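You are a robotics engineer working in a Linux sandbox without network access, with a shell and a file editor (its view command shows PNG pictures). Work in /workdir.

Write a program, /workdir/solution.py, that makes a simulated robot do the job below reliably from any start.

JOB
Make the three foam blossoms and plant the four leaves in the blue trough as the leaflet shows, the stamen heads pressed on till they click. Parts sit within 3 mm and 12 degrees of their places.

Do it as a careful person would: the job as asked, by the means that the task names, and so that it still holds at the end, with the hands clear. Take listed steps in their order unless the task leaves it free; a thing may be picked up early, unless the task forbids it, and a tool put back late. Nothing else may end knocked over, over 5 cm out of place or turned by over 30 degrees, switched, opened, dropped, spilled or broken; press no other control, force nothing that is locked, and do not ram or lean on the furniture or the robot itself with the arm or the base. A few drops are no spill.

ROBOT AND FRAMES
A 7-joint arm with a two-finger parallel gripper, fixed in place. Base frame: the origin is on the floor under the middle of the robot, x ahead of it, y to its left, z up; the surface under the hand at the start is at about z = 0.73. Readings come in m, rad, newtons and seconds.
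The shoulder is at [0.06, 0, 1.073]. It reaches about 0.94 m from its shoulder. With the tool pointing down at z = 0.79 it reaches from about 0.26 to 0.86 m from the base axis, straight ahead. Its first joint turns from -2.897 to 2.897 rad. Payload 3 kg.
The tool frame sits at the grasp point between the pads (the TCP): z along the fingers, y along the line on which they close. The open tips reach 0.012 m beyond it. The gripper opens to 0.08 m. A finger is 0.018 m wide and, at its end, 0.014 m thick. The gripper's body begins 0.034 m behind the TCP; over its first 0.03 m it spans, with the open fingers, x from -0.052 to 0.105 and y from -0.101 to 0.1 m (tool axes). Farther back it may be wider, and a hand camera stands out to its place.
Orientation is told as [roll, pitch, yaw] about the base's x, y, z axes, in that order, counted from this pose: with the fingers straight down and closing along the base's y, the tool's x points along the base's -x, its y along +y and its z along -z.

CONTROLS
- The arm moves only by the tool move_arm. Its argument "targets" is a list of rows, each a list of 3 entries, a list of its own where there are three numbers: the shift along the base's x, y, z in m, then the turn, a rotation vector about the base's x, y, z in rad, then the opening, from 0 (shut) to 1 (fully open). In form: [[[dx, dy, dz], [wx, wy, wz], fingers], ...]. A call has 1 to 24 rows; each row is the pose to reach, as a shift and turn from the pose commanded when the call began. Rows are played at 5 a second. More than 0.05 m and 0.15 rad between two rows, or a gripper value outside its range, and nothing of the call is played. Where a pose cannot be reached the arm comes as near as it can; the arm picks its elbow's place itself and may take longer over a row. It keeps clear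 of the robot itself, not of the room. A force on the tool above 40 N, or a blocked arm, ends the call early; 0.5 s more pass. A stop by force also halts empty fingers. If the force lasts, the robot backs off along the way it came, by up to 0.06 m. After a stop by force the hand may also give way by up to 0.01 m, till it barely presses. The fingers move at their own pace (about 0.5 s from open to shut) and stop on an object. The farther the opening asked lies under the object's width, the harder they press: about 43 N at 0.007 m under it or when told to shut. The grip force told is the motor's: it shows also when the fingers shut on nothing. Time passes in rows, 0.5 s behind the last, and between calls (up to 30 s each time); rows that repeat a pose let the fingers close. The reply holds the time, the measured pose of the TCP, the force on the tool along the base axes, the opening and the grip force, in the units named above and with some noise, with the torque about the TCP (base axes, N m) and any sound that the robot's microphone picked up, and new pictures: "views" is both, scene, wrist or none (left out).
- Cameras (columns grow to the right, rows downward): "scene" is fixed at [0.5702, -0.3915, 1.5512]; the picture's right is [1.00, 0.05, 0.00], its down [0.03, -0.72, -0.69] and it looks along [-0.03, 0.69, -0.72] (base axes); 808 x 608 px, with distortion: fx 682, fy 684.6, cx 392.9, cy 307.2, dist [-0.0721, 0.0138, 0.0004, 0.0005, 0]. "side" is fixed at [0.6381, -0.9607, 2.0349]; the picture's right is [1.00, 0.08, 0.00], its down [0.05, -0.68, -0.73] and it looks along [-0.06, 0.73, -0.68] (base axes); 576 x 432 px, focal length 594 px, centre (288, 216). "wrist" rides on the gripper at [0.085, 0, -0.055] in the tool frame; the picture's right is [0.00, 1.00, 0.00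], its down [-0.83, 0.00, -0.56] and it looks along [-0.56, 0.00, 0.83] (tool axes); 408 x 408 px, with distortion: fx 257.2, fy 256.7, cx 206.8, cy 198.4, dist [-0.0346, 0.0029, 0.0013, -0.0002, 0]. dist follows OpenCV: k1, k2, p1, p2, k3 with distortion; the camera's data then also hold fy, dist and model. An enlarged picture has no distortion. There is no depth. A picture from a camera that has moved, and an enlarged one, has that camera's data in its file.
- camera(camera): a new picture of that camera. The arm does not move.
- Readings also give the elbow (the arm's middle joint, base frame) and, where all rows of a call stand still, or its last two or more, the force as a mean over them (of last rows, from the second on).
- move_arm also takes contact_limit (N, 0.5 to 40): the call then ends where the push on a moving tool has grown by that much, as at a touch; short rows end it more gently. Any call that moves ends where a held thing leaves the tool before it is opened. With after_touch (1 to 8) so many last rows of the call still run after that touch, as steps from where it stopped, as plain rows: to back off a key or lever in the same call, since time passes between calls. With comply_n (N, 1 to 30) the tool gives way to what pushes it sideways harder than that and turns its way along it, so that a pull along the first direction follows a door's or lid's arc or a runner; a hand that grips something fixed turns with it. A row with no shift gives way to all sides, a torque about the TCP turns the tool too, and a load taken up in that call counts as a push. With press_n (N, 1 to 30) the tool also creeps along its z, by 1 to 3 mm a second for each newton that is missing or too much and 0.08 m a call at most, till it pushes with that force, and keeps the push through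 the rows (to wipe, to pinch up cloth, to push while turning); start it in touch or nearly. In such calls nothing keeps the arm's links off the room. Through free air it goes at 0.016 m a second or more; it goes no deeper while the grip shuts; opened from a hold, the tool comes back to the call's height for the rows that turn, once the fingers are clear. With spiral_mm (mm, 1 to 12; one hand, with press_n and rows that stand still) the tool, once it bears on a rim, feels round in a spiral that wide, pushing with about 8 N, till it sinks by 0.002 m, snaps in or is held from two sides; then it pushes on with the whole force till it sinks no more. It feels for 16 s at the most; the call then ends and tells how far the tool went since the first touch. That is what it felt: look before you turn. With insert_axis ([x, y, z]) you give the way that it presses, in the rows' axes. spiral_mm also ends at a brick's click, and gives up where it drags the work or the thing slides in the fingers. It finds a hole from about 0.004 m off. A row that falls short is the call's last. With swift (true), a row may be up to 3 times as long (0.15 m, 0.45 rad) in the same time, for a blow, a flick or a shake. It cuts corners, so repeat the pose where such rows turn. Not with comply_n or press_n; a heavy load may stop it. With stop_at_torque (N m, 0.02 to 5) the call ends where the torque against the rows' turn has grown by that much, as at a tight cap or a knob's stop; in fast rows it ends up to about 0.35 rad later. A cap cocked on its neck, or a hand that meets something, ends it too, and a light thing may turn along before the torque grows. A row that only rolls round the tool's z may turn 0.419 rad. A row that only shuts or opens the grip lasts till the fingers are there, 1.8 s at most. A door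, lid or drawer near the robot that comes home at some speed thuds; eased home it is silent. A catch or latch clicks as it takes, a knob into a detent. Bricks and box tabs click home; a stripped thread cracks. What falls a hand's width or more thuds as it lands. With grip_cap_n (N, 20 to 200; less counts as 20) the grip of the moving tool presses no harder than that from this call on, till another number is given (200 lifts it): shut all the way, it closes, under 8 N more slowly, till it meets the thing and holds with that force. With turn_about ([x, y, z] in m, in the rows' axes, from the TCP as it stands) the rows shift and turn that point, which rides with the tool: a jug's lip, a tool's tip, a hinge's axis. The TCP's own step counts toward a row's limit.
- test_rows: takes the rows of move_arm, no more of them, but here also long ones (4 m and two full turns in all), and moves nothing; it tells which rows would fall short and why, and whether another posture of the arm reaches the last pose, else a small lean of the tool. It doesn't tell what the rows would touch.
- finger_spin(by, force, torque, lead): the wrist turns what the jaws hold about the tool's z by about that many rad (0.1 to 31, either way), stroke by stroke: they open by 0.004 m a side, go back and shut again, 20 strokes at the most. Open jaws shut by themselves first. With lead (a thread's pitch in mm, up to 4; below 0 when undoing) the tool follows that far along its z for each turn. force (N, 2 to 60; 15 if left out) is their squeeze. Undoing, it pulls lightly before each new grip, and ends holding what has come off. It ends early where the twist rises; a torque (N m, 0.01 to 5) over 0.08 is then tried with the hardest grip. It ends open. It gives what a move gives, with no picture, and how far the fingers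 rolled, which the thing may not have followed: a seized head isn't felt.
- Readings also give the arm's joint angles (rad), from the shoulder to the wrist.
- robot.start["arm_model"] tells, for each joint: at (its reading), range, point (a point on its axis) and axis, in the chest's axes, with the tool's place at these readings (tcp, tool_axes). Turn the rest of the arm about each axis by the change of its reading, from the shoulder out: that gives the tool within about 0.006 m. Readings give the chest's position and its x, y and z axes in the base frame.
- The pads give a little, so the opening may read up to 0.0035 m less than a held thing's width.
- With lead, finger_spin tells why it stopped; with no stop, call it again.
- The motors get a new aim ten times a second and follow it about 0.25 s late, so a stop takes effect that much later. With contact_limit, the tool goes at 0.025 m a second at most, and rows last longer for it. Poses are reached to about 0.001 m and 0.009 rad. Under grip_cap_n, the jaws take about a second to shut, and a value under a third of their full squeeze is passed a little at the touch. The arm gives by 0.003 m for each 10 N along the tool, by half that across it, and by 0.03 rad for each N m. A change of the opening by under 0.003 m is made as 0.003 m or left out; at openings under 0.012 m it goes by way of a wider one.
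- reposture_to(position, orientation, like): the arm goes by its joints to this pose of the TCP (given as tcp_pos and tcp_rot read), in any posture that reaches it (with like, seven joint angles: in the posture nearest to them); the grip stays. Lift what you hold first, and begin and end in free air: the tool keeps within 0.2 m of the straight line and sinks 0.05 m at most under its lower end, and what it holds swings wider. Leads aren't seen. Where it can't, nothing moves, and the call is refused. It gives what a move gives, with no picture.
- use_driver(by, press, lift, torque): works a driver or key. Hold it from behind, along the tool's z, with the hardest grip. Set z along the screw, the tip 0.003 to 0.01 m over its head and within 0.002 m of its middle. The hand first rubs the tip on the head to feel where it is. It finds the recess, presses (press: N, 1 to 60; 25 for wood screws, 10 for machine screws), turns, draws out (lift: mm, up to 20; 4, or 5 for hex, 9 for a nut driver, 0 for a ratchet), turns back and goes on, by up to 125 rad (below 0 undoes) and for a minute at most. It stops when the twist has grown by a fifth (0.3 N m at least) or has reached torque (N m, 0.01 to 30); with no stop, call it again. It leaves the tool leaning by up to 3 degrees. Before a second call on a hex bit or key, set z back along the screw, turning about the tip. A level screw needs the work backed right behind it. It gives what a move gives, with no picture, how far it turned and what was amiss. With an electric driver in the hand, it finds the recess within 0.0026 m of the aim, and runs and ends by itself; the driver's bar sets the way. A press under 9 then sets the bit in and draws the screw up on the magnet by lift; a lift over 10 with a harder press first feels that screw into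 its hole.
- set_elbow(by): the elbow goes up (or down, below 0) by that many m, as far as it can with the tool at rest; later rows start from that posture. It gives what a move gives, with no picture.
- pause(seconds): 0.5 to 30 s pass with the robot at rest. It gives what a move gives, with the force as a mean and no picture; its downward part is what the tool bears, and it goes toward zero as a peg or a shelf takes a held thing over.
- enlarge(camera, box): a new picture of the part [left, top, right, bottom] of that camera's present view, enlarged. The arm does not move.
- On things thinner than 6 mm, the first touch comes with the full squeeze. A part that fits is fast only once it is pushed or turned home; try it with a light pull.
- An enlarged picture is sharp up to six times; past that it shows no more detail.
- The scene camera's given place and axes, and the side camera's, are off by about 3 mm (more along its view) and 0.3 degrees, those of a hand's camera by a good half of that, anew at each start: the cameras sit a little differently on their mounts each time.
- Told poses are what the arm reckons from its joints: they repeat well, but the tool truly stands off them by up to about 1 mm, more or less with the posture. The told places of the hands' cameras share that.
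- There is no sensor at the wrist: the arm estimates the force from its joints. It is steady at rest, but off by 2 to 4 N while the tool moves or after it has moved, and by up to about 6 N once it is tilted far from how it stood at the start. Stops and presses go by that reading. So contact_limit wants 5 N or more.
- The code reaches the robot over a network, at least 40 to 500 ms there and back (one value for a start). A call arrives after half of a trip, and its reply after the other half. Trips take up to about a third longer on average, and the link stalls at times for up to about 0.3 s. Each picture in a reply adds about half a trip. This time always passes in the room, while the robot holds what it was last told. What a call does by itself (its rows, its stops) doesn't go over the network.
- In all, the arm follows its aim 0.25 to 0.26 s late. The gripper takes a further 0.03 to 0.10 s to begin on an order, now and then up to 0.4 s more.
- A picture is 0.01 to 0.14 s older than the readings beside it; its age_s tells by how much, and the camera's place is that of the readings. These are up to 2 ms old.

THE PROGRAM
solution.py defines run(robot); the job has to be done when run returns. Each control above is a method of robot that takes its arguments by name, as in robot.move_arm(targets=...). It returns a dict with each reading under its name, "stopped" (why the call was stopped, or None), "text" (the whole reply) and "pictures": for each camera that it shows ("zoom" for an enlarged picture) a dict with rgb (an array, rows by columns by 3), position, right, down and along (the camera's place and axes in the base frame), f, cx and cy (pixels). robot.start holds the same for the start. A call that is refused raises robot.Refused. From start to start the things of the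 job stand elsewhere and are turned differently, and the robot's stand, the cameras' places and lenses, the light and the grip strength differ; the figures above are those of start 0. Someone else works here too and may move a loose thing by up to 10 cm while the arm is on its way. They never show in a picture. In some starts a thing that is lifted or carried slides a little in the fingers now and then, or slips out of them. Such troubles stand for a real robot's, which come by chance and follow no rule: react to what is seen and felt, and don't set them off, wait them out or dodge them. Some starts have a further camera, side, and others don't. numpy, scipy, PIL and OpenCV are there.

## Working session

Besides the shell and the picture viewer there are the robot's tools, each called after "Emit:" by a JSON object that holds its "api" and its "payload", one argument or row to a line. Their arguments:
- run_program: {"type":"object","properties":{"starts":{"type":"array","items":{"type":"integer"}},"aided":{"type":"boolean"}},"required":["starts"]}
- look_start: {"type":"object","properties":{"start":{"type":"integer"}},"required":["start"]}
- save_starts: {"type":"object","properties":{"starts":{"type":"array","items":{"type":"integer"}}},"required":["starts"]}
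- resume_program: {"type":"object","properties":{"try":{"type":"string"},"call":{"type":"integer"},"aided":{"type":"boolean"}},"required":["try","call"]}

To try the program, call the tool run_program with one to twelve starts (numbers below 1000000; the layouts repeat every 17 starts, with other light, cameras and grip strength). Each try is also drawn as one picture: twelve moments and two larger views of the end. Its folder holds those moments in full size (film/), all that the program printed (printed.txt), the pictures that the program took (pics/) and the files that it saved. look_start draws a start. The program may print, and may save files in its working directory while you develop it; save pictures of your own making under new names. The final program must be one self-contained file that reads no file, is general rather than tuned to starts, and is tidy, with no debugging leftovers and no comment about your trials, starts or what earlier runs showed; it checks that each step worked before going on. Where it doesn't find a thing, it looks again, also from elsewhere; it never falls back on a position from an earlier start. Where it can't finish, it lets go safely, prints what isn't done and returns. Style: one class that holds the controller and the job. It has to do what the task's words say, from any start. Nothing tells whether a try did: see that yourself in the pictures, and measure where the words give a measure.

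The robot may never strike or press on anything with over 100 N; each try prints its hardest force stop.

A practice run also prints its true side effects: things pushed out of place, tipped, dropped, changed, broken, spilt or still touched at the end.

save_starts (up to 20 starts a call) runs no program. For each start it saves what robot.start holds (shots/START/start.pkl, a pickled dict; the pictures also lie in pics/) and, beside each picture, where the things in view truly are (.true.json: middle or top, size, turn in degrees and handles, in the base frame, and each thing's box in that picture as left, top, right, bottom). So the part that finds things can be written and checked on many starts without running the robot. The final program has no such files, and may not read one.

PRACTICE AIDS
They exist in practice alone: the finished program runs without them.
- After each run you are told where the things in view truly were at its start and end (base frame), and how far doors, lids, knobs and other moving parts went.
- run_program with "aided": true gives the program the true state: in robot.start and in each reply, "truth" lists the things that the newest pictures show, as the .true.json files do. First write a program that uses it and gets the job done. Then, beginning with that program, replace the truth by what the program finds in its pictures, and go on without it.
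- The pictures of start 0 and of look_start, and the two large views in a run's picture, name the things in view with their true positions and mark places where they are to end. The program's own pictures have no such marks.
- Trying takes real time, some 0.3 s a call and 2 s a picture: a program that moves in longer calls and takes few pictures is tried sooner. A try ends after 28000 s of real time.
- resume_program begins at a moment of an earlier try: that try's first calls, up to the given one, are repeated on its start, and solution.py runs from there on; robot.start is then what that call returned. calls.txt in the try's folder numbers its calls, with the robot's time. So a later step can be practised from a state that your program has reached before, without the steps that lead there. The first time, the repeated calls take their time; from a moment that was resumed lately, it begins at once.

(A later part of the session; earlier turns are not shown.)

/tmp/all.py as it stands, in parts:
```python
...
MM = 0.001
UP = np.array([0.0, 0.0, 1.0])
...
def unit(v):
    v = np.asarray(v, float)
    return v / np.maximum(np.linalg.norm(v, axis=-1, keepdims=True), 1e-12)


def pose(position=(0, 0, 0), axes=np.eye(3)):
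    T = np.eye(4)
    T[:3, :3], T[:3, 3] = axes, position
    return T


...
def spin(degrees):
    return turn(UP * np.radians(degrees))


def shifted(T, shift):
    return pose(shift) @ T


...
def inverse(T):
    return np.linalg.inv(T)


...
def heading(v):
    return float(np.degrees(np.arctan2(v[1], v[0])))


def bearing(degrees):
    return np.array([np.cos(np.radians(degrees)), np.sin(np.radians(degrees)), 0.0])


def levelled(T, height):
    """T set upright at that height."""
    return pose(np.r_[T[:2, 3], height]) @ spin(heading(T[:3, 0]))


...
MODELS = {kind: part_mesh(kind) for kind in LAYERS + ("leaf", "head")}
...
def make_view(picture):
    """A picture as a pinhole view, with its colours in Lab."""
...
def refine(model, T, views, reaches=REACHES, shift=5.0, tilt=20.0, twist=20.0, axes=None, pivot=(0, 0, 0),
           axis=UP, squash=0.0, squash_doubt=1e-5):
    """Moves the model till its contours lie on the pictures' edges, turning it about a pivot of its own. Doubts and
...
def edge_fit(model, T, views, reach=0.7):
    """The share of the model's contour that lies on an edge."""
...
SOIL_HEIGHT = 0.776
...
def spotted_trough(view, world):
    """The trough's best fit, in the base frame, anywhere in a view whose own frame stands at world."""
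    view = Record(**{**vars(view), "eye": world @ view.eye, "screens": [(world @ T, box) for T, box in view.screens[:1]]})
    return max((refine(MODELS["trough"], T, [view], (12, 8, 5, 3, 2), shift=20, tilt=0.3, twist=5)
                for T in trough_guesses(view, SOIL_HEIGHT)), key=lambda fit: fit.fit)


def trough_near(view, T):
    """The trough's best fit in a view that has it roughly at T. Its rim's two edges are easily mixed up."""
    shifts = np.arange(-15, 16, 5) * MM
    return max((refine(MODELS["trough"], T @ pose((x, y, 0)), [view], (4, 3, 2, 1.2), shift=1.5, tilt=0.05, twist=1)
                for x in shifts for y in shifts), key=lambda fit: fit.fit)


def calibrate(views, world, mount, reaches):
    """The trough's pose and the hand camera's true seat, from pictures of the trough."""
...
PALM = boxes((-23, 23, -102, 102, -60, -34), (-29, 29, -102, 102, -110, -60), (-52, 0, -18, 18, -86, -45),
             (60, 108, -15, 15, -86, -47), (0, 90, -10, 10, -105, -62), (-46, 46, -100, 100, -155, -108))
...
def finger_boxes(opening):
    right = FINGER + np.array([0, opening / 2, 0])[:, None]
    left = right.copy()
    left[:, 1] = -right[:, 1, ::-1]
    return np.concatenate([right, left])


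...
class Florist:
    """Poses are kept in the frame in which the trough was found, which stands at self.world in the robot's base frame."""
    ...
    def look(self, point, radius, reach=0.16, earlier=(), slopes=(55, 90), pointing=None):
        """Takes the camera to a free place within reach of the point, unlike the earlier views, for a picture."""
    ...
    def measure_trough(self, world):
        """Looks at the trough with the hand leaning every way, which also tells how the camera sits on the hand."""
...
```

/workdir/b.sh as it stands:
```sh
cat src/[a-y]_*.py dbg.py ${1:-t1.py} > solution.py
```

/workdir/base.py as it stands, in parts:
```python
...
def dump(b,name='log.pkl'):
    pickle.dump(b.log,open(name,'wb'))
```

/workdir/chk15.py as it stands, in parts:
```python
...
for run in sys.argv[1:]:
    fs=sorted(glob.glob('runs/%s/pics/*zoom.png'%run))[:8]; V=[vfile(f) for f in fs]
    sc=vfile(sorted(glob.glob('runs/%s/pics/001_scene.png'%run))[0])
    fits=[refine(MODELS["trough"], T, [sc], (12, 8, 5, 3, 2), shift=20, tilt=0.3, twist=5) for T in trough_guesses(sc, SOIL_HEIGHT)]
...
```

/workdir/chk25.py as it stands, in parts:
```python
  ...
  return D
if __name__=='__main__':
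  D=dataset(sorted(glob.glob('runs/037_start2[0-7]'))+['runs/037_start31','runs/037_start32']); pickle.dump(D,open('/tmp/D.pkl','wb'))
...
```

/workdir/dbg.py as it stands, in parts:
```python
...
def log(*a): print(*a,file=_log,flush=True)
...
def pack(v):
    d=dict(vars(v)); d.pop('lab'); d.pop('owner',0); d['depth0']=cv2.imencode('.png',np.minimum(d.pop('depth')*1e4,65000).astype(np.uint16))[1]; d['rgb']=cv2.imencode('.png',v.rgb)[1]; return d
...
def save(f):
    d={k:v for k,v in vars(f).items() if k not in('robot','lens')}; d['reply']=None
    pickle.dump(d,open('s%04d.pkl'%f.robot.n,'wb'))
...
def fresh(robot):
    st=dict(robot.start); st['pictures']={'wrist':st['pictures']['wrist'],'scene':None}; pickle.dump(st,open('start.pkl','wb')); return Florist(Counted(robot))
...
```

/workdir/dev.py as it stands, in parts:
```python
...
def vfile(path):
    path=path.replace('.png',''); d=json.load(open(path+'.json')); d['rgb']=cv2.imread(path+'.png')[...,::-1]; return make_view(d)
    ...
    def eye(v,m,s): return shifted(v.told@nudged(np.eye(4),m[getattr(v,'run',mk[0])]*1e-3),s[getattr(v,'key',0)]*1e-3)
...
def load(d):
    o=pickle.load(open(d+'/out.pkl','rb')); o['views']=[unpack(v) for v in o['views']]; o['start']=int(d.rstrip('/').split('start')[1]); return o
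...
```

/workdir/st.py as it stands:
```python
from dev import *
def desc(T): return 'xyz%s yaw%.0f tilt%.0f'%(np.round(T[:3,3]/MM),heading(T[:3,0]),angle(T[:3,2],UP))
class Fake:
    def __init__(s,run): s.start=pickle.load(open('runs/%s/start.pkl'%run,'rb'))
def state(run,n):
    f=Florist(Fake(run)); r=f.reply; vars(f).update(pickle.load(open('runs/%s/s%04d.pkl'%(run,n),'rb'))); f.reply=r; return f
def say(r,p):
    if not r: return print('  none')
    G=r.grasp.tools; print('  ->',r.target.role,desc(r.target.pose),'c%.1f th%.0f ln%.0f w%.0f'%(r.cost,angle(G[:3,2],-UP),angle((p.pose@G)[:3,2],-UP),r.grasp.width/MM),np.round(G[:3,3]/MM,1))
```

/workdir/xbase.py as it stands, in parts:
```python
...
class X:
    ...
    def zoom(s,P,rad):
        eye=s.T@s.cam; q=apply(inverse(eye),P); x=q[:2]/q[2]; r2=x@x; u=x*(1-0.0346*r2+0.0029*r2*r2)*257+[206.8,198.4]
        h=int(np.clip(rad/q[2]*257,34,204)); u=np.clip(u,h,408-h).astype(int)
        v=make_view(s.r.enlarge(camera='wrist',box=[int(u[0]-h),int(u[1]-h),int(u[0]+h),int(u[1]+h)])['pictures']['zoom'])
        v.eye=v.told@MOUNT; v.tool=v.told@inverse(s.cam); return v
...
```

View /workdir/v/a.png

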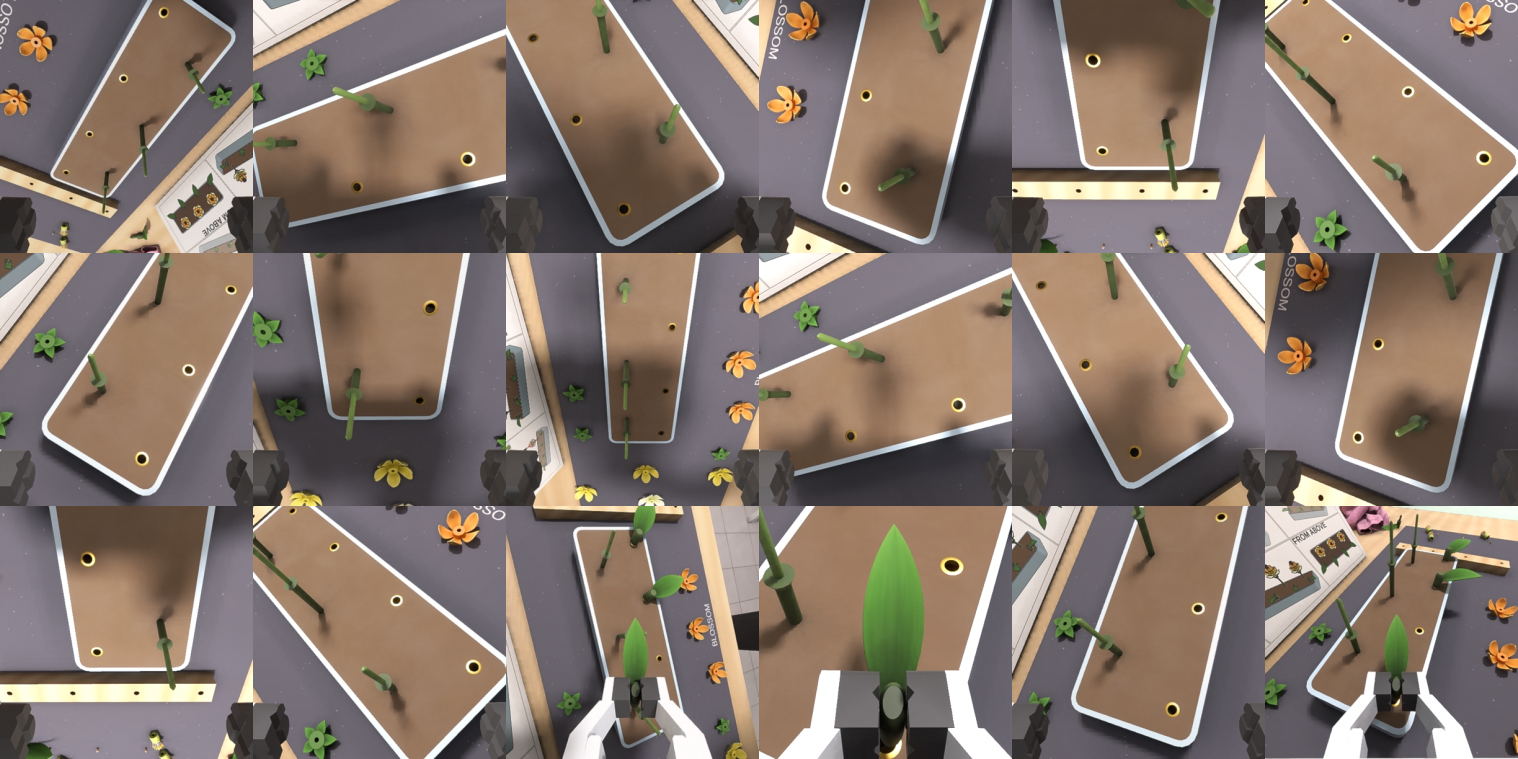

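```bash
cd /workdir && export OMP_NUM_THREADS=1 OPENBLAS_NUM_THREADS=1 && cat > chk26.py <<'E'
from st import *
def cal_views(r,skip=0):
    n=int(sorted(glob.glob('runs/%s/s[0-9]*.pkl'%r))[0][-8:-4]); f=state(r,n)
    files=sorted(glob.glob('runs/%s/pics/*zoom.png'%r),key=lambda p:int(p.split('/')[-1].split('_')[0]))[skip:skip+8]
    V=[vfile(p) for p in files]
    for v in V:
        v.told=shifted(v.told,-f.bias); v.screens=[(v.told@inverse(f.camera),np.concatenate([finger_boxes(.08),PALM[:1]]))]
    return f,V
def scene_guess(r,name='001_scene'):
    v=vfile('runs/%s/pics/%s.png'%(r,name)); b=spotted_trough(v,np.eye(4)); return levelled(b.pose,SOIL_HEIGHT),b.fit
def w(T): return '%s %.2f'%(np.round(T[:3,3]/MM,1),heading(T[:3,0]))
if __name__=='__main__':
  for r,skip,name in [('037_start28',0,'001_scene'),('037_start28',8,'051_side'),('037_start20',0,'001_scene')]:
    f,V=cal_views(r,skip); W,fit=scene_guess(r,name); print(r,'guess',w(W),fit)
    V[0].eye=V[0].told; n=trough_near(V[0],W); W=levelled(n.pose,SOIL_HEIGHT); print(' near',w(n.pose),n.fit)
    W2,M,fit=calibrate(V,W,np.eye(4),(5,3,2,1.2,.8,.5,.5)); print(' cal',w(W2),np.round(M[:3,3]/MM,1),fit,[round(edge_fit(MODELS['trough'],W2,[v]),2) for v in V])
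    W=pose([.5406,.3703,.776])@spin(-45); W2,M,fit=calibrate(V,W,np.eye(4),(5,3,2,1.2,.8,.5,.5)); print(' from truth',w(W2),np.round(M[:3,3]/MM,1),np.round(Rotation.from_matrix(M[:3,:3]).as_rotvec()*1000,1),fit,[round(edge_fit(MODELS['trough'],W2,[v]),2) for v in V])
E
python chk26.py
```

```text
037_start28 guess [543.4 373.4 776. ] -44.83 0.9488454280806219
 near [541.6 373.4 778.3] -44.78 0.978041104657811
 cal [541.1 370.7 773.7] -45.34 [-1.3 -0.7  3.6] 0.760791772415821 [0.98, 0.16, 0.98, 0.96, 0.81, 0.53, 0.91, 0.58]
 from truth [541.1 370.7 773.7] -45.34 [-1.3 -0.6  3.6] [ 5.2 -4.9  6.2] 0.7594707346032005 [0.98, 0.16, 0.98, 0.96, 0.8, 0.53, 0.91, 0.58]
037_start28 guess [542.1 389.  776. ] -44.53 0.9062927570599866
 near [542.1 368.2 776.2] -44.88 0.9390243902439024
 cal [541.3 370.4 774.1] -44.32 [-2.3 -1.6  2.9] 0.7780448133610726 [0.8, 0.44, 0.8, 0.64, 0.95, 0.95, 0.98, 0.54]
 from truth [541.3 370.4 774.1] -44.33 [-2.4 -1.5  3. ] [ 0.3  4.9 -7.9] 0.7788003448538273 [0.8, 0.45, 0.8, 0.64, 0.96, 0.96, 0.98, 0.54]
037_start20 guess [548.2 362.7 776. ] -45.10 0.9377222469909404
 near [538.2 370.7 777.3] -45.20 0.9592553033941393
 cal [540.6 370.1 775.9] -45.16 [-1.4  0.1  2.4] 0.9721108713903948 [0.96, 0.97, 0.97, 0.99, 0.94, 0.99, 0.98, 0.96]
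 from truth [540.6 370.1 775.9] -45.16 [-1.4  0.1  2.4] [-3.   0.5 -0.3] 0.971946927673031 [0.96, 0.97, 0.97, 0.99, 0.94, 0.99, 0.98, 0.96]
```

```bash
cd /workdir && export OMP_NUM_THREADS=1 OPENBLAS_NUM_THREADS=1 && cat > chk27.py <<'E'
from chk26 import *
W=pose([.5406,.3703,.776])@spin(-45); ims=[]
for r,skip in [('037_start28',0),('037_start28',8),('037_start20',0)]:
    f,V=cal_views(r,skip); print(r)
    files=sorted(glob.glob('runs/%s/pics/*zoom.json'%r),key=lambda p:int(p.split('/')[-1].split('_')[0]))[skip:skip+8]
    for v,p in zip(V,files):
        v.eye=v.told; b=refine(MODELS['trough'],trough_near(v,W).pose,[v],(2,1.2,.7,.5),shift=5,tilt=.05,twist=2); D=inverse(W)@b.pose
        j=json.load(open(p)); print('  ',np.round(D[:3,3]/MM,1),'%.2f fit %.2f'%(heading(D[:3,0]),b.fit),'cam',np.round((inverse(v.told)@b.pose)[:3,3]/MM-(inverse(v.told)@W)[:3,3]/MM,1),j.get('age_s'),np.round(j['f'],1))
print(j)
E
python chk27.py; head -12 runs/037_start28/calls.txt; head -12 runs/037_start20/calls.txt
```

```text
037_start28
   [-1.5  2.9  2.4] 0.23 fit 0.98 cam [ 3.2  1.5 -1.9] 0.037 402.1
   [ 5.2 -3.7 -0.1] -0.07 fit 0.92 cam [ 5.8  2.  -2. ] 0.031 402.1
   [3.6 0.9 0.2] -0.12 fit 0.96 cam [ 2.6  2.5 -1. ] 0.041 402.1
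   [1. 4. 0.] -0.16 fit 0.92 cam [ 3.4  1.9 -1.3] 0.037 402.1
   [0.4 2.3 1.7] 0.05 fit 0.96 cam [ 2.3  1.3 -1.1] 0.043 402.1
   [-1.1  0.4  0.2] 0.31 fit 0.99 cam [ 0.4  0.9 -0.7] 0.035 402.1
   [-1.2 -2.   0.4] 0.36 fit 0.99 cam [ 1.1  1.9 -1. ] 0.017 402.1
   [ 2.1 -0.3  1.5] 0.19 fit 0.95 cam [ 0.3 -0.9 -2.4] 0.014 402.1
037_start28
   [ 2.9 -0.4  0.5] 0.13 fit 0.93 cam [ 0.4 -2.1 -2.1] 0.019 402.1
   [-1.2 -1.9  2.2] 0.57 fit 0.97 cam [-1.2  2.1 -2. ] 0.014 402.1
   [3.3 1.1 0.4] -0.08 fit 0.96 cam [ 2.6  2.1 -1.1] 0.013 402.1
   [0.1 4.  0.1] -0.07 fit 0.97 cam [ 3.6  1.  -1.3] 0.043 402.1
   [-0.8  3.1  2.1] 0.14 fit 0.98 cam [ 3.1  0.5 -2.2] 0.029 402.1
   [-2.4  0.4  0.2] 0.36 fit 0.99 cam [ 1.3  1.7 -1.2] 0.024 402.1
   [-1.6 -2.3 -0.1] 0.40 fit 0.98 cam [ 1.7  2.  -1.1] 0.021 402.1
   [-0.  -0.8  1.8] 0.31 fit 0.97 cam [ 0.7  0.7 -1.7] 0.04 402.1
037_start20
   [-1.9 -1.4  1.4] -0.18 fit 0.96 cam [ 1.  -1.  -2.3] 0.068 402.1
   [ 2.2 -0.2  1.4] -0.21 fit 0.96 cam [ 1.6 -0.6 -2. ] 0.092 402.1
   [0.8 1.1 2.3] -0.19 fit 0.98 cam [ 1.3 -0.5 -2.3] 0.076 402.1
   [-0.9  2.1  1.3] -0.22 fit 0.90 cam [ 1.7 -0.5 -1.9] 0.072 402.1
   [-1.5  1.2  1.8] -0.19 fit 0.95 cam [ 1.2 -0.2 -2.3] 0.068 402.1
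   [-1.3 -1.6  2.6] -0.24 fit 1.00 cam [ 1.4 -1.1 -2.8] 0.08 402.1
   [ 0.5 -1.3  2.8] -0.17 fit 0.99 cam [ 1.3 -0.7 -2.8] 0.1 402.1
   [ 2.2 -1.4  1.6] -0.15 fit 0.96 cam [ 1.4 -1.  -2.6] 0.082 402.1
{'position': [0.5465, 0.3614, 0.9453], 'right': [-0.7111, -0.7031, 0.0018], 'down': [-0.5804, 0.5885, 0.5629], 'along': [-0.3968, 0.3992, -0.8266], 'f': 402.1, 'cx': 205.1, 'cy': 206.7, 'age_s': 0.082}
1 0.2 s camera
2 3.7 s reposture_to
3 4.5 s move_arm
4 4.6 s enlarge
5 10.0 s reposture_to
6 11.8 s reposture_to
7 13.6 s reposture_to
8 14.3 s move_arm
9 14.4 s enlarge
10 15.6 s reposture_to
11 17.1 s reposture_to
12 18.5 s reposture_to
1 0.2 s camera
2 3.5 s reposture_to
3 4.3 s move_arm
4 4.4 s enlarge
5 9.8 s reposture_to
6 11.7 s reposture_to
7 14.2 s reposture_to
8 15.0 s move_arm
9 15.1 s enlarge
10 16.4 s reposture_to
11 18.4 s reposture_to
12 20.1 s reposture_to
```

```bash
cd /workdir && cat > t2.py <<'E'
def run(robot):
    f=fresh(robot); out=[]; old=Florist.snap
    def snap(self,*a):
        v=old(self,*a); out.append(dict(view=pack(v),q=self.posture.copy(),bias=self.bias.copy(),tool=self.world@self.tool,chest=(self.reply['chest position'],self.reply['chest axes']))); return v
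    Florist.snap=snap
    view=make_view(robot.camera(camera='scene')['pictures']['scene']); best=spotted_trough(view,np.eye(4))
    W=levelled(best.pose,SOIL_HEIGHT); ok=f.measure_trough(W); log(ok,f.world,f.mount)
    for k in range(14):
        lean,deg=f.random.choice([0,25,50,65]),f.random.random()*360
        try: f.look(np.array([f.random.uniform(-.11,.11),0,.02]),.09,.18,pointing=unit(bearing(deg)*np.tan(np.radians(lean))-UP))
        except Trouble: pass
    f.robot.pause(seconds=2); f.snap(np.zeros(3),.09)
    save(f); pickle.dump((W,out),open('out.pkl','wb'))
E
sh b.sh t2.py
```

```text
(no output)
```

Emit:
{"api": "run_program", "payload": {
  "starts": [28,16,22,33,34,35,36,37]
}}

```text
start 28: the program ran to its end; ended at 143 s after 128 calls; force stops 0; side effects: none; picture: runs/038_start28/film.png
truly, at the start (base frame, m): calyx middle [0.284, 0.415, 0.742], turned -112.0 degrees; large petal layer middle [0.147, 0.574, 0.742], turned -67.0 degrees; medium petal layer middle [0.23, 0.454, 0.743], turned 56.0 degrees; small petal layer middle [0.352, 0.335, 0.744], turned -24.0 degrees; calyx middle [0.496, 0.552, 0.742], turned -82.0 degrees; large petal layer middle [0.257, 0.612, 0.742], turned -20.0 degrees; medium petal layer middle [0.34, 0.551, 0.743], turned 139.0 degrees; small petal layer middle [0.432, 0.289, 0.744], turned -2.0 degrees; calyx middle [0.561, 0.495, 0.742], turned 39.0 degrees; large petal layer middle [0.279, 0.73, 0.737], turned 133.0 degrees; medium petal layer middle [0.382, 0.686, 0.743], turned -63.0 degrees; small petal layer middle [0.495, 0.226, 0.744], turned 23.0 degrees; leaf pick middle [0.659, 0.054, 0.751], turned 71.0 degrees; leaf pick middle [0.663, -0.061, 0.745], turned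 -99.0 degrees; leaf pick middle [0.904, 0.24, 0.751], turned 92.0 degrees; leaf pick middle [0.828, 0.316, 0.745], turned 180.0 degrees
truly, at the end (base frame, m): calyx middle [0.284, 0.415, 0.742], turned -112.0 degrees; large petal layer middle [0.147, 0.574, 0.742], turned -67.0 degrees; medium petal layer middle [0.23, 0.454, 0.743], turned 56.0 degrees; small petal layer middle [0.352, 0.335, 0.744], turned -24.0 degrees; calyx middle [0.496, 0.552, 0.742], turned -82.0 degrees; large petal layer middle [0.257, 0.612, 0.742], turned -20.0 degrees; medium petal layer middle [0.34, 0.551, 0.743], turned 139.0 degrees; small petal layer middle [0.432, 0.289, 0.744], turned -2.0 degrees; calyx middle [0.561, 0.495, 0.742], turned 39.0 degrees; large petal layer middle [0.279, 0.73, 0.737], turned 133.0 degrees; medium petal layer middle [0.382, 0.686, 0.743], turned -63.0 degrees; small petal layer middle [0.495, 0.226, 0.744], turned 23.0 degrees; leaf pick middle [0.659, 0.054, 0.751], turned 71.0 degrees; leaf pick middle [0.663, -0.061, 0.745], turned -99.0 degrees; leaf pick middle [0.904, 0.24, 0.751], turned 92.0 degrees; leaf pick middle [0.828, 0.316, 0.745], turned 180.0 degrees

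start 16: the program ran to its end; ended at 159 s after 131 calls; force stops 0; side effects: none; picture: runs/038_start16/film.png
truly, at the start (base frame, m): calyx middle [0.349, 0.468, 0.742], turned 81.0 degrees; large petal layer middle [0.2, 0.485, 0.742], turned 137.0 degrees; medium petal layer middle [0.326, 0.686, 0.743], turned -30.0 degrees; small petal layer middle [0.334, 0.355, 0.744], turned -162.0 degrees; calyx middle [0.401, 0.53, 0.742], turned 1.0 degrees; large petal layer middle [0.137, 0.53, 0.742], turned 140.0 degrees; medium petal layer middle [0.138, 0.417, 0.739], turned 89.0 degrees; small petal layer middle [0.416, 0.261, 0.744], turned 88.0 degrees; calyx middle [0.636, 0.335, 0.742], turned 102.0 degrees; large petal layer middle [0.171, 0.652, 0.736], turned 23.0 degrees; medium petal layer middle [0.405, 0.644, 0.738], turned -154.0 degrees; small petal layer middle [0.482, 0.217, 0.744], turned -94.0 degrees; leaf pick middle [0.544, 0.092, 0.743], turned 152.0 degrees; leaf pick middle [0.644, -0.044, 0.745], turned 163.0 degrees; leaf pick middle [0.676, 0.224, 0.743], turned 144.0 degrees; leaf pick middle [0.789, 0.198, 0.751], turned -11.0 degrees
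truly, at the end (base frame, m): calyx middle [0.349, 0.468, 0.742], turned 81.0 degrees; large petal layer middle [0.2, 0.485, 0.742], turned 137.0 degrees; medium petal layer middle [0.326, 0.686, 0.743], turned -30.0 degrees; small petal layer middle [0.334, 0.355, 0.744], turned -162.0 degrees; calyx middle [0.401, 0.53, 0.742], turned 1.0 degrees; large petal layer middle [0.137, 0.53, 0.742], turned 140.0 degrees; medium petal layer middle [0.138, 0.417, 0.739], turned 89.0 degrees; small petal layer middle [0.416, 0.261, 0.744], turned 88.0 degrees; calyx middle [0.636, 0.335, 0.742], turned 102.0 degrees; large petal layer middle [0.171, 0.652, 0.736], turned 23.0 degrees; medium petal layer middle [0.405, 0.644, 0.738], turned -154.0 degrees; small petal layer middle [0.482, 0.217, 0.744], turned -94.0 degrees; leaf pick middle [0.544, 0.092, 0.743], turned 152.0 degrees; leaf pick middle [0.644, -0.044, 0.745], turned 163.0 degrees; leaf pick middle [0.676, 0.224, 0.743], turned 144.0 degrees; leaf pick middle [0.789, 0.198, 0.751], turned -11.0 degrees

start 22: the program ran to its end; ended at 153 s after 129 calls; force stops 0; side effects: none; picture: runs/038_start22/film.png
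truly, at the start (base frame, m): calyx middle [0.203, 0.447, 0.742], turned 129.0 degrees; large petal layer middle [0.029, 0.647, 0.736], turned -130.0 degrees; medium petal layer middle [0.163, 0.511, 0.743], turned 158.0 degrees; small petal layer middle [0.536, 0.457, 0.744], turned -2.0 degrees; calyx middle [0.26, 0.424, 0.742], turned -160.0 degrees; large petal layer middle [0.217, 0.754, 0.742], turned -59.0 degrees; medium petal layer middle [0.215, 0.584, 0.743], turned -11.0 degrees; small petal layer middle [0.309, 0.356, 0.744], turned 113.0 degrees; calyx middle [0.275, 0.526, 0.742], turned -23.0 degrees; large petal layer middle [0.081, 0.717, 0.736], turned 119.0 degrees; medium petal layer middle [0.282, 0.652, 0.743], turned 14.0 degrees; small petal layer middle [0.386, 0.278, 0.744], turned -30.0 degrees; leaf pick middle [0.579, 0.006, 0.733], turned -118.0 degrees; leaf pick middle [0.531, 0.043, 0.754], turned -17.0 degrees; leaf pick middle [0.771, 0.253, 0.751], turned 19.0 degrees; leaf pick middle [0.76, 0.149, 0.745], turned 179.0 degrees
truly, at the end (base frame, m): calyx middle [0.203, 0.447, 0.742], turned 129.0 degrees; large petal layer middle [0.029, 0.647, 0.736], turned -130.0 degrees; medium petal layer middle [0.163, 0.511, 0.743], turned 158.0 degrees; small petal layer middle [0.536, 0.457, 0.744], turned -2.0 degrees; calyx middle [0.26, 0.424, 0.742], turned -160.0 degrees; large petal layer middle [0.217, 0.754, 0.742], turned -59.0 degrees; medium petal layer middle [0.215, 0.584, 0.743], turned -11.0 degrees; small petal layer middle [0.309, 0.356, 0.744], turned 113.0 degrees; calyx middle [0.275, 0.526, 0.742], turned -23.0 degrees; large petal layer middle [0.081, 0.717, 0.736], turned 119.0 degrees; medium petal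 layer middle [0.282, 0.652, 0.743], turned 14.0 degrees; small petal layer middle [0.386, 0.278, 0.744], turned -30.0 degrees; leaf pick middle [0.579, 0.006, 0.733], turned -118.0 degrees; leaf pick middle [0.531, 0.043, 0.754], turned -17.0 degrees; leaf pick middle [0.771, 0.253, 0.751], turned 19.0 degrees; leaf pick middle [0.76, 0.149, 0.745], turned 179.0 degrees

start 33: the program ran to its end; ended at 156 s after 132 calls; force stops 0; side effects: none; picture: runs/038_start33/film.png
truly, at the start (base frame, m): calyx middle [0.349, 0.468, 0.742], turned 81.0 degrees; large petal layer middle [0.2, 0.485, 0.742], turned 137.0 degrees; medium petal layer middle [0.326, 0.686, 0.743], turned -30.0 degrees; small petal layer middle [0.334, 0.355, 0.744], turned -162.0 degrees; calyx middle [0.401, 0.53, 0.742], turned 1.0 degrees; large petal layer middle [0.137, 0.53, 0.742], turned 140.0 degrees; medium petal layer middle [0.138, 0.417, 0.739], turned 89.0 degrees; small petal layer middle [0.416, 0.261, 0.744], turned 88.0 degrees; calyx middle [0.636, 0.335, 0.742], turned 102.0 degrees; large petal layer middle [0.171, 0.652, 0.736], turned 23.0 degrees; medium petal layer middle [0.405, 0.644, 0.738], turned -154.0 degrees; small petal layer middle [0.482, 0.217, 0.744], turned -94.0 degrees; leaf pick middle [0.544, 0.092, 0.743], turned 152.0 degrees; leaf pick middle [0.644, -0.044, 0.745], turned 163.0 degrees; leaf pick middle [0.676, 0.224, 0.743], turned 144.0 degrees; leaf pick middle [0.789, 0.198, 0.751], turned -11.0 degrees
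truly, at the end (base frame, m): calyx middle [0.349, 0.468, 0.742], turned 81.0 degrees; large petal layer middle [0.2, 0.485, 0.742], turned 137.0 degrees; medium petal layer middle [0.326, 0.686, 0.743], turned -30.0 degrees; small petal layer middle [0.334, 0.355, 0.744], turned -162.0 degrees; calyx middle [0.401, 0.53, 0.742], turned 1.0 degrees; large petal layer middle [0.137, 0.53, 0.742], turned 140.0 degrees; medium petal layer middle [0.138, 0.417, 0.739], turned 89.0 degrees; small petal layer middle [0.416, 0.261, 0.744], turned 88.0 degrees; calyx middle [0.636, 0.335, 0.742], turned 102.0 degrees; large petal layer middle [0.171, 0.652, 0.736], turned 23.0 degrees; medium petal layer middle [0.405, 0.644, 0.738], turned -154.0 degrees; small petal layer middle [0.482, 0.217, 0.744], turned -94.0 degrees; leaf pick middle [0.544, 0.092, 0.743], turned 152.0 degrees; leaf pick middle [0.644, -0.044, 0.745], turned 163.0 degrees; leaf pick middle [0.676, 0.224, 0.743], turned 144.0 degrees; leaf pick middle [0.789, 0.198, 0.751], turned -11.0 degrees

start 34: the program ran to its end; ended at 138 s after 125 calls; force stops 0; side effects: none; picture: runs/038_start34/film.png
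truly, at the start (base frame, m): calyx middle [0.358, 0.471, 0.742], turned -120.0 degrees; large petal layer middle [0.419, 0.75, 0.742], turned -120.0 degrees; medium petal layer middle [0.287, 0.539, 0.743], turned 120.0 degrees; small petal layer middle [0.478, 0.445, 0.744], turned -141.0 degrees; calyx middle [0.43, 0.472, 0.742], turned 125.0 degrees; large petal layer middle [0.295, 0.694, 0.742], turned 26.0 degrees; medium petal layer middle [0.392, 0.619, 0.743], turned -11.0 degrees; small petal layer middle [0.52, 0.397, 0.744], turned 140.0 degrees; calyx middle [0.583, 0.597, 0.742], turned 15.0 degrees; large petal layer middle [0.332, 0.806, 0.736], turned -136.0 degrees; medium petal layer middle [0.459, 0.667, 0.743], turned -138.0 degrees; small petal layer middle [0.585, 0.33, 0.744], turned 55.0 degrees; leaf pick middle [0.596, 0.127, 0.744], turned -65.0 degrees; leaf pick middle [0.783, 0.033, 0.745], turned 45.0 degrees; leaf pick middle [0.636, 0.106, 0.749], turned -119.0 degrees; leaf pick middle [0.838, 0.341, 0.751], turned 64.0 degrees
truly, at the end (base frame, m): calyx middle [0.358, 0.471, 0.742], turned -120.0 degrees; large petal layer middle [0.419, 0.75, 0.742], turned -120.0 degrees; medium petal layer middle [0.287, 0.539, 0.743], turned 120.0 degrees; small petal layer middle [0.478, 0.445, 0.744], turned -141.0 degrees; calyx middle [0.43, 0.472, 0.742], turned 125.0 degrees; large petal layer middle [0.295, 0.694, 0.742], turned 26.0 degrees; medium petal layer middle [0.392, 0.619, 0.743], turned -11.0 degrees; small petal layer middle [0.52, 0.397, 0.744], turned 140.0 degrees; calyx middle [0.583, 0.597, 0.742], turned 15.0 degrees; large petal layer middle [0.332, 0.806, 0.736], turned -136.0 degrees; medium petal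 layer middle [0.459, 0.667, 0.743], turned -138.0 degrees; small petal layer middle [0.585, 0.33, 0.744], turned 55.0 degrees; leaf pick middle [0.596, 0.127, 0.744], turned -65.0 degrees; leaf pick middle [0.783, 0.033, 0.745], turned 45.0 degrees; leaf pick middle [0.636, 0.106, 0.749], turned -119.0 degrees; leaf pick middle [0.838, 0.341, 0.751], turned 64.0 degrees

start 35: the program ran to its end; ended at 200 s after 131 calls; force stops 0; side effects: none; picture: runs/038_start35/film.png
truly, at the start (base frame, m): calyx middle [0.326, 0.41, 0.742], turned 12.0 degrees; large petal layer middle [0.19, 0.544, 0.742], turned -45.0 degrees; medium petal layer middle [0.24, 0.477, 0.743], turned -63.0 degrees; small petal layer middle [0.367, 0.335, 0.744], turned 9.0 degrees; calyx middle [0.424, 0.537, 0.742], turned -71.0 degrees; large petal layer middle [0.174, 0.669, 0.736], turned 41.0 degrees; medium petal layer middle [0.321, 0.549, 0.743], turned -11.0 degrees; small petal layer middle [0.432, 0.289, 0.744], turned -2.0 degrees; calyx middle [0.649, 0.378, 0.742], turned -117.0 degrees; large petal layer middle [0.263, 0.754, 0.736], turned 100.0 degrees; medium petal layer middle [0.418, 0.654, 0.743], turned -35.0 degrees; small petal layer middle [0.512, 0.24, 0.744], turned -44.0 degrees; leaf pick middle [0.697, 0.246, 0.744], turned -74.0 degrees; leaf pick middle [0.741, -0.04, 0.745], turned 78.0 degrees; leaf pick middle [0.614, 0.02, 0.748], turned 43.0 degrees; leaf pick middle [0.861, 0.256, 0.751], turned 141.0 degrees
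truly, at the end (base frame, m): calyx middle [0.326, 0.41, 0.742], turned 12.0 degrees; large petal layer middle [0.19, 0.544, 0.742], turned -45.0 degrees; medium petal layer middle [0.24, 0.477, 0.743], turned -63.0 degrees; small petal layer middle [0.367, 0.335, 0.744], turned 9.0 degrees; calyx middle [0.424, 0.537, 0.742], turned -71.0 degrees; large petal layer middle [0.174, 0.669, 0.736], turned 41.0 degrees; medium petal layer middle [0.321, 0.549, 0.743], turned -11.0 degrees; small petal layer middle [0.432, 0.289, 0.744], turned -2.0 degrees; calyx middle [0.649, 0.378, 0.742], turned -117.0 degrees; large petal layer middle [0.263, 0.754, 0.736], turned 100.0 degrees; medium petal layer middle [0.418, 0.654, 0.743], turned -35.0 degrees; small petal layer middle [0.512, 0.24, 0.744], turned -44.0 degrees; leaf pick middle [0.697, 0.246, 0.744], turned -74.0 degrees; leaf pick middle [0.741, -0.04, 0.745], turned 78.0 degrees; leaf pick middle [0.614, 0.02, 0.748], turned 43.0 degrees; leaf pick middle [0.861, 0.256, 0.751], turned 141.0 degrees

start 36: the program ran to its end; ended at 148 s after 127 calls; force stops 0; side effects: none; picture: runs/038_start36/film.png
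truly, at the start (base frame, m): calyx middle [0.141, 0.491, 0.742], turned -98.0 degrees; large petal layer middle [-0.016, 0.648, 0.742], turned -25.0 degrees; medium petal layer middle [0.02, 0.553, 0.743], turned 109.0 degrees; small petal layer middle [0.191, 0.459, 0.744], turned -27.0 degrees; calyx middle [0.425, 0.583, 0.742], turned 131.0 degrees; large petal layer middle [0.039, 0.77, 0.738], turned -48.0 degrees; medium petal layer middle [0.222, 0.721, 0.743], turned 74.0 degrees; small petal layer middle [0.255, 0.395, 0.744], turned -2.0 degrees; calyx middle [0.361, 0.595, 0.742], turned 29.0 degrees; large petal layer middle [0.102, 0.836, 0.737], turned -132.0 degrees; medium petal layer middle [0.249, 0.803, 0.737], turned 50.0 degrees; small petal layer middle [0.317, 0.36, 0.744], turned 47.0 degrees; leaf pick middle [0.514, 0.292, 0.751], turned 64.0 degrees; leaf pick middle [0.712, 0.247, 0.746], turned -9.0 degrees; leaf pick middle [0.654, 0.338, 0.751], turned 5.0 degrees; leaf pick middle [0.622, 0.41, 0.749], turned -132.0 degrees
truly, at the end (base frame, m): calyx middle [0.141, 0.491, 0.742], turned -98.0 degrees; large petal layer middle [-0.016, 0.648, 0.742], turned -25.0 degrees; medium petal layer middle [0.02, 0.553, 0.743], turned 109.0 degrees; small petal layer middle [0.191, 0.459, 0.744], turned -27.0 degrees; calyx middle [0.425, 0.583, 0.742], turned 131.0 degrees; large petal layer middle [0.039, 0.77, 0.738], turned -48.0 degrees; medium petal layer middle [0.222, 0.721, 0.743], turned 74.0 degrees; small petal layer middle [0.255, 0.395, 0.744], turned -2.0 degrees; calyx middle [0.361, 0.595, 0.742], turned 29.0 degrees; large petal layer middle [0.102, 0.836, 0.737], turned -132.0 degrees; medium petal layer middle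 [0.249, 0.803, 0.737], turned 50.0 degrees; small petal layer middle [0.317, 0.36, 0.744], turned 47.0 degrees; leaf pick middle [0.514, 0.292, 0.751], turned 64.0 degrees; leaf pick middle [0.712, 0.247, 0.746], turned -9.0 degrees; leaf pick middle [0.654, 0.338, 0.751], turned 5.0 degrees; leaf pick middle [0.622, 0.41, 0.749], turned -132.0 degrees

start 37: the program ran to its end; ended at 156 s after 132 calls; force stops 0; side effects: none; picture: runs/038_start37/film.png
truly, at the start (base frame, m): calyx middle [0.325, 0.45, 0.742], turned -123.0 degrees; large petal layer middle [0.148, 0.638, 0.736], turned 51.0 degrees; medium petal layer middle [0.228, 0.445, 0.743], turned -137.0 degrees; small petal layer middle [0.515, 0.521, 0.744], turned -144.0 degrees; calyx middle [0.442, 0.553, 0.742], turned 165.0 degrees; large petal layer middle [0.257, 0.612, 0.742], turned -20.0 degrees; medium petal layer middle [0.346, 0.547, 0.743], turned 48.0 degrees; small petal layer middle [0.46, 0.267, 0.744], turned -177.0 degrees; calyx middle [0.311, 0.388, 0.742], turned -47.0 degrees; large petal layer middle [0.235, 0.718, 0.736], turned 91.0 degrees; medium petal layer middle [0.408, 0.677, 0.743], turned 14.0 degrees; small petal layer middle [0.524, 0.237, 0.744], turned 131.0 degrees; leaf pick middle [0.621, 0.006, 0.735], turned 168.0 degrees; leaf pick middle [0.836, 0.295, 0.745], turned 157.0 degrees; leaf pick middle [0.686, 0.232, 0.743], turned 163.0 degrees; leaf pick middle [0.752, 0.265, 0.758], turned -45.0 degrees
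truly, at the end (base frame, m): calyx middle [0.325, 0.45, 0.742], turned -123.0 degrees; large petal layer middle [0.148, 0.638, 0.736], turned 51.0 degrees; medium petal layer middle [0.228, 0.445, 0.743], turned -137.0 degrees; small petal layer middle [0.515, 0.521, 0.744], turned -144.0 degrees; calyx middle [0.442, 0.553, 0.742], turned 165.0 degrees; large petal layer middle [0.257, 0.612, 0.742], turned -20.0 degrees; medium petal layer middle [0.346, 0.547, 0.743], turned 48.0 degrees; small petal layer middle [0.46, 0.267, 0.744], turned -177.0 degrees; calyx middle [0.311, 0.388, 0.742], turned -47.0 degrees; large petal layer middle [0.235, 0.718, 0.736], turned 91.0 degrees; medium petal layer middle [0.408, 0.677, 0.743], turned 14.0 degrees; small petal layer middle [0.524, 0.237, 0.744], turned 131.0 degrees; leaf pick middle [0.621, 0.006, 0.735], turned 168.0 degrees; leaf pick middle [0.836, 0.295, 0.745], turned 157.0 degrees; leaf pick middle [0.686, 0.232, 0.743], turned 163.0 degrees; leaf pick middle [0.752, 0.265, 0.758], turned -45.0 degrees
```

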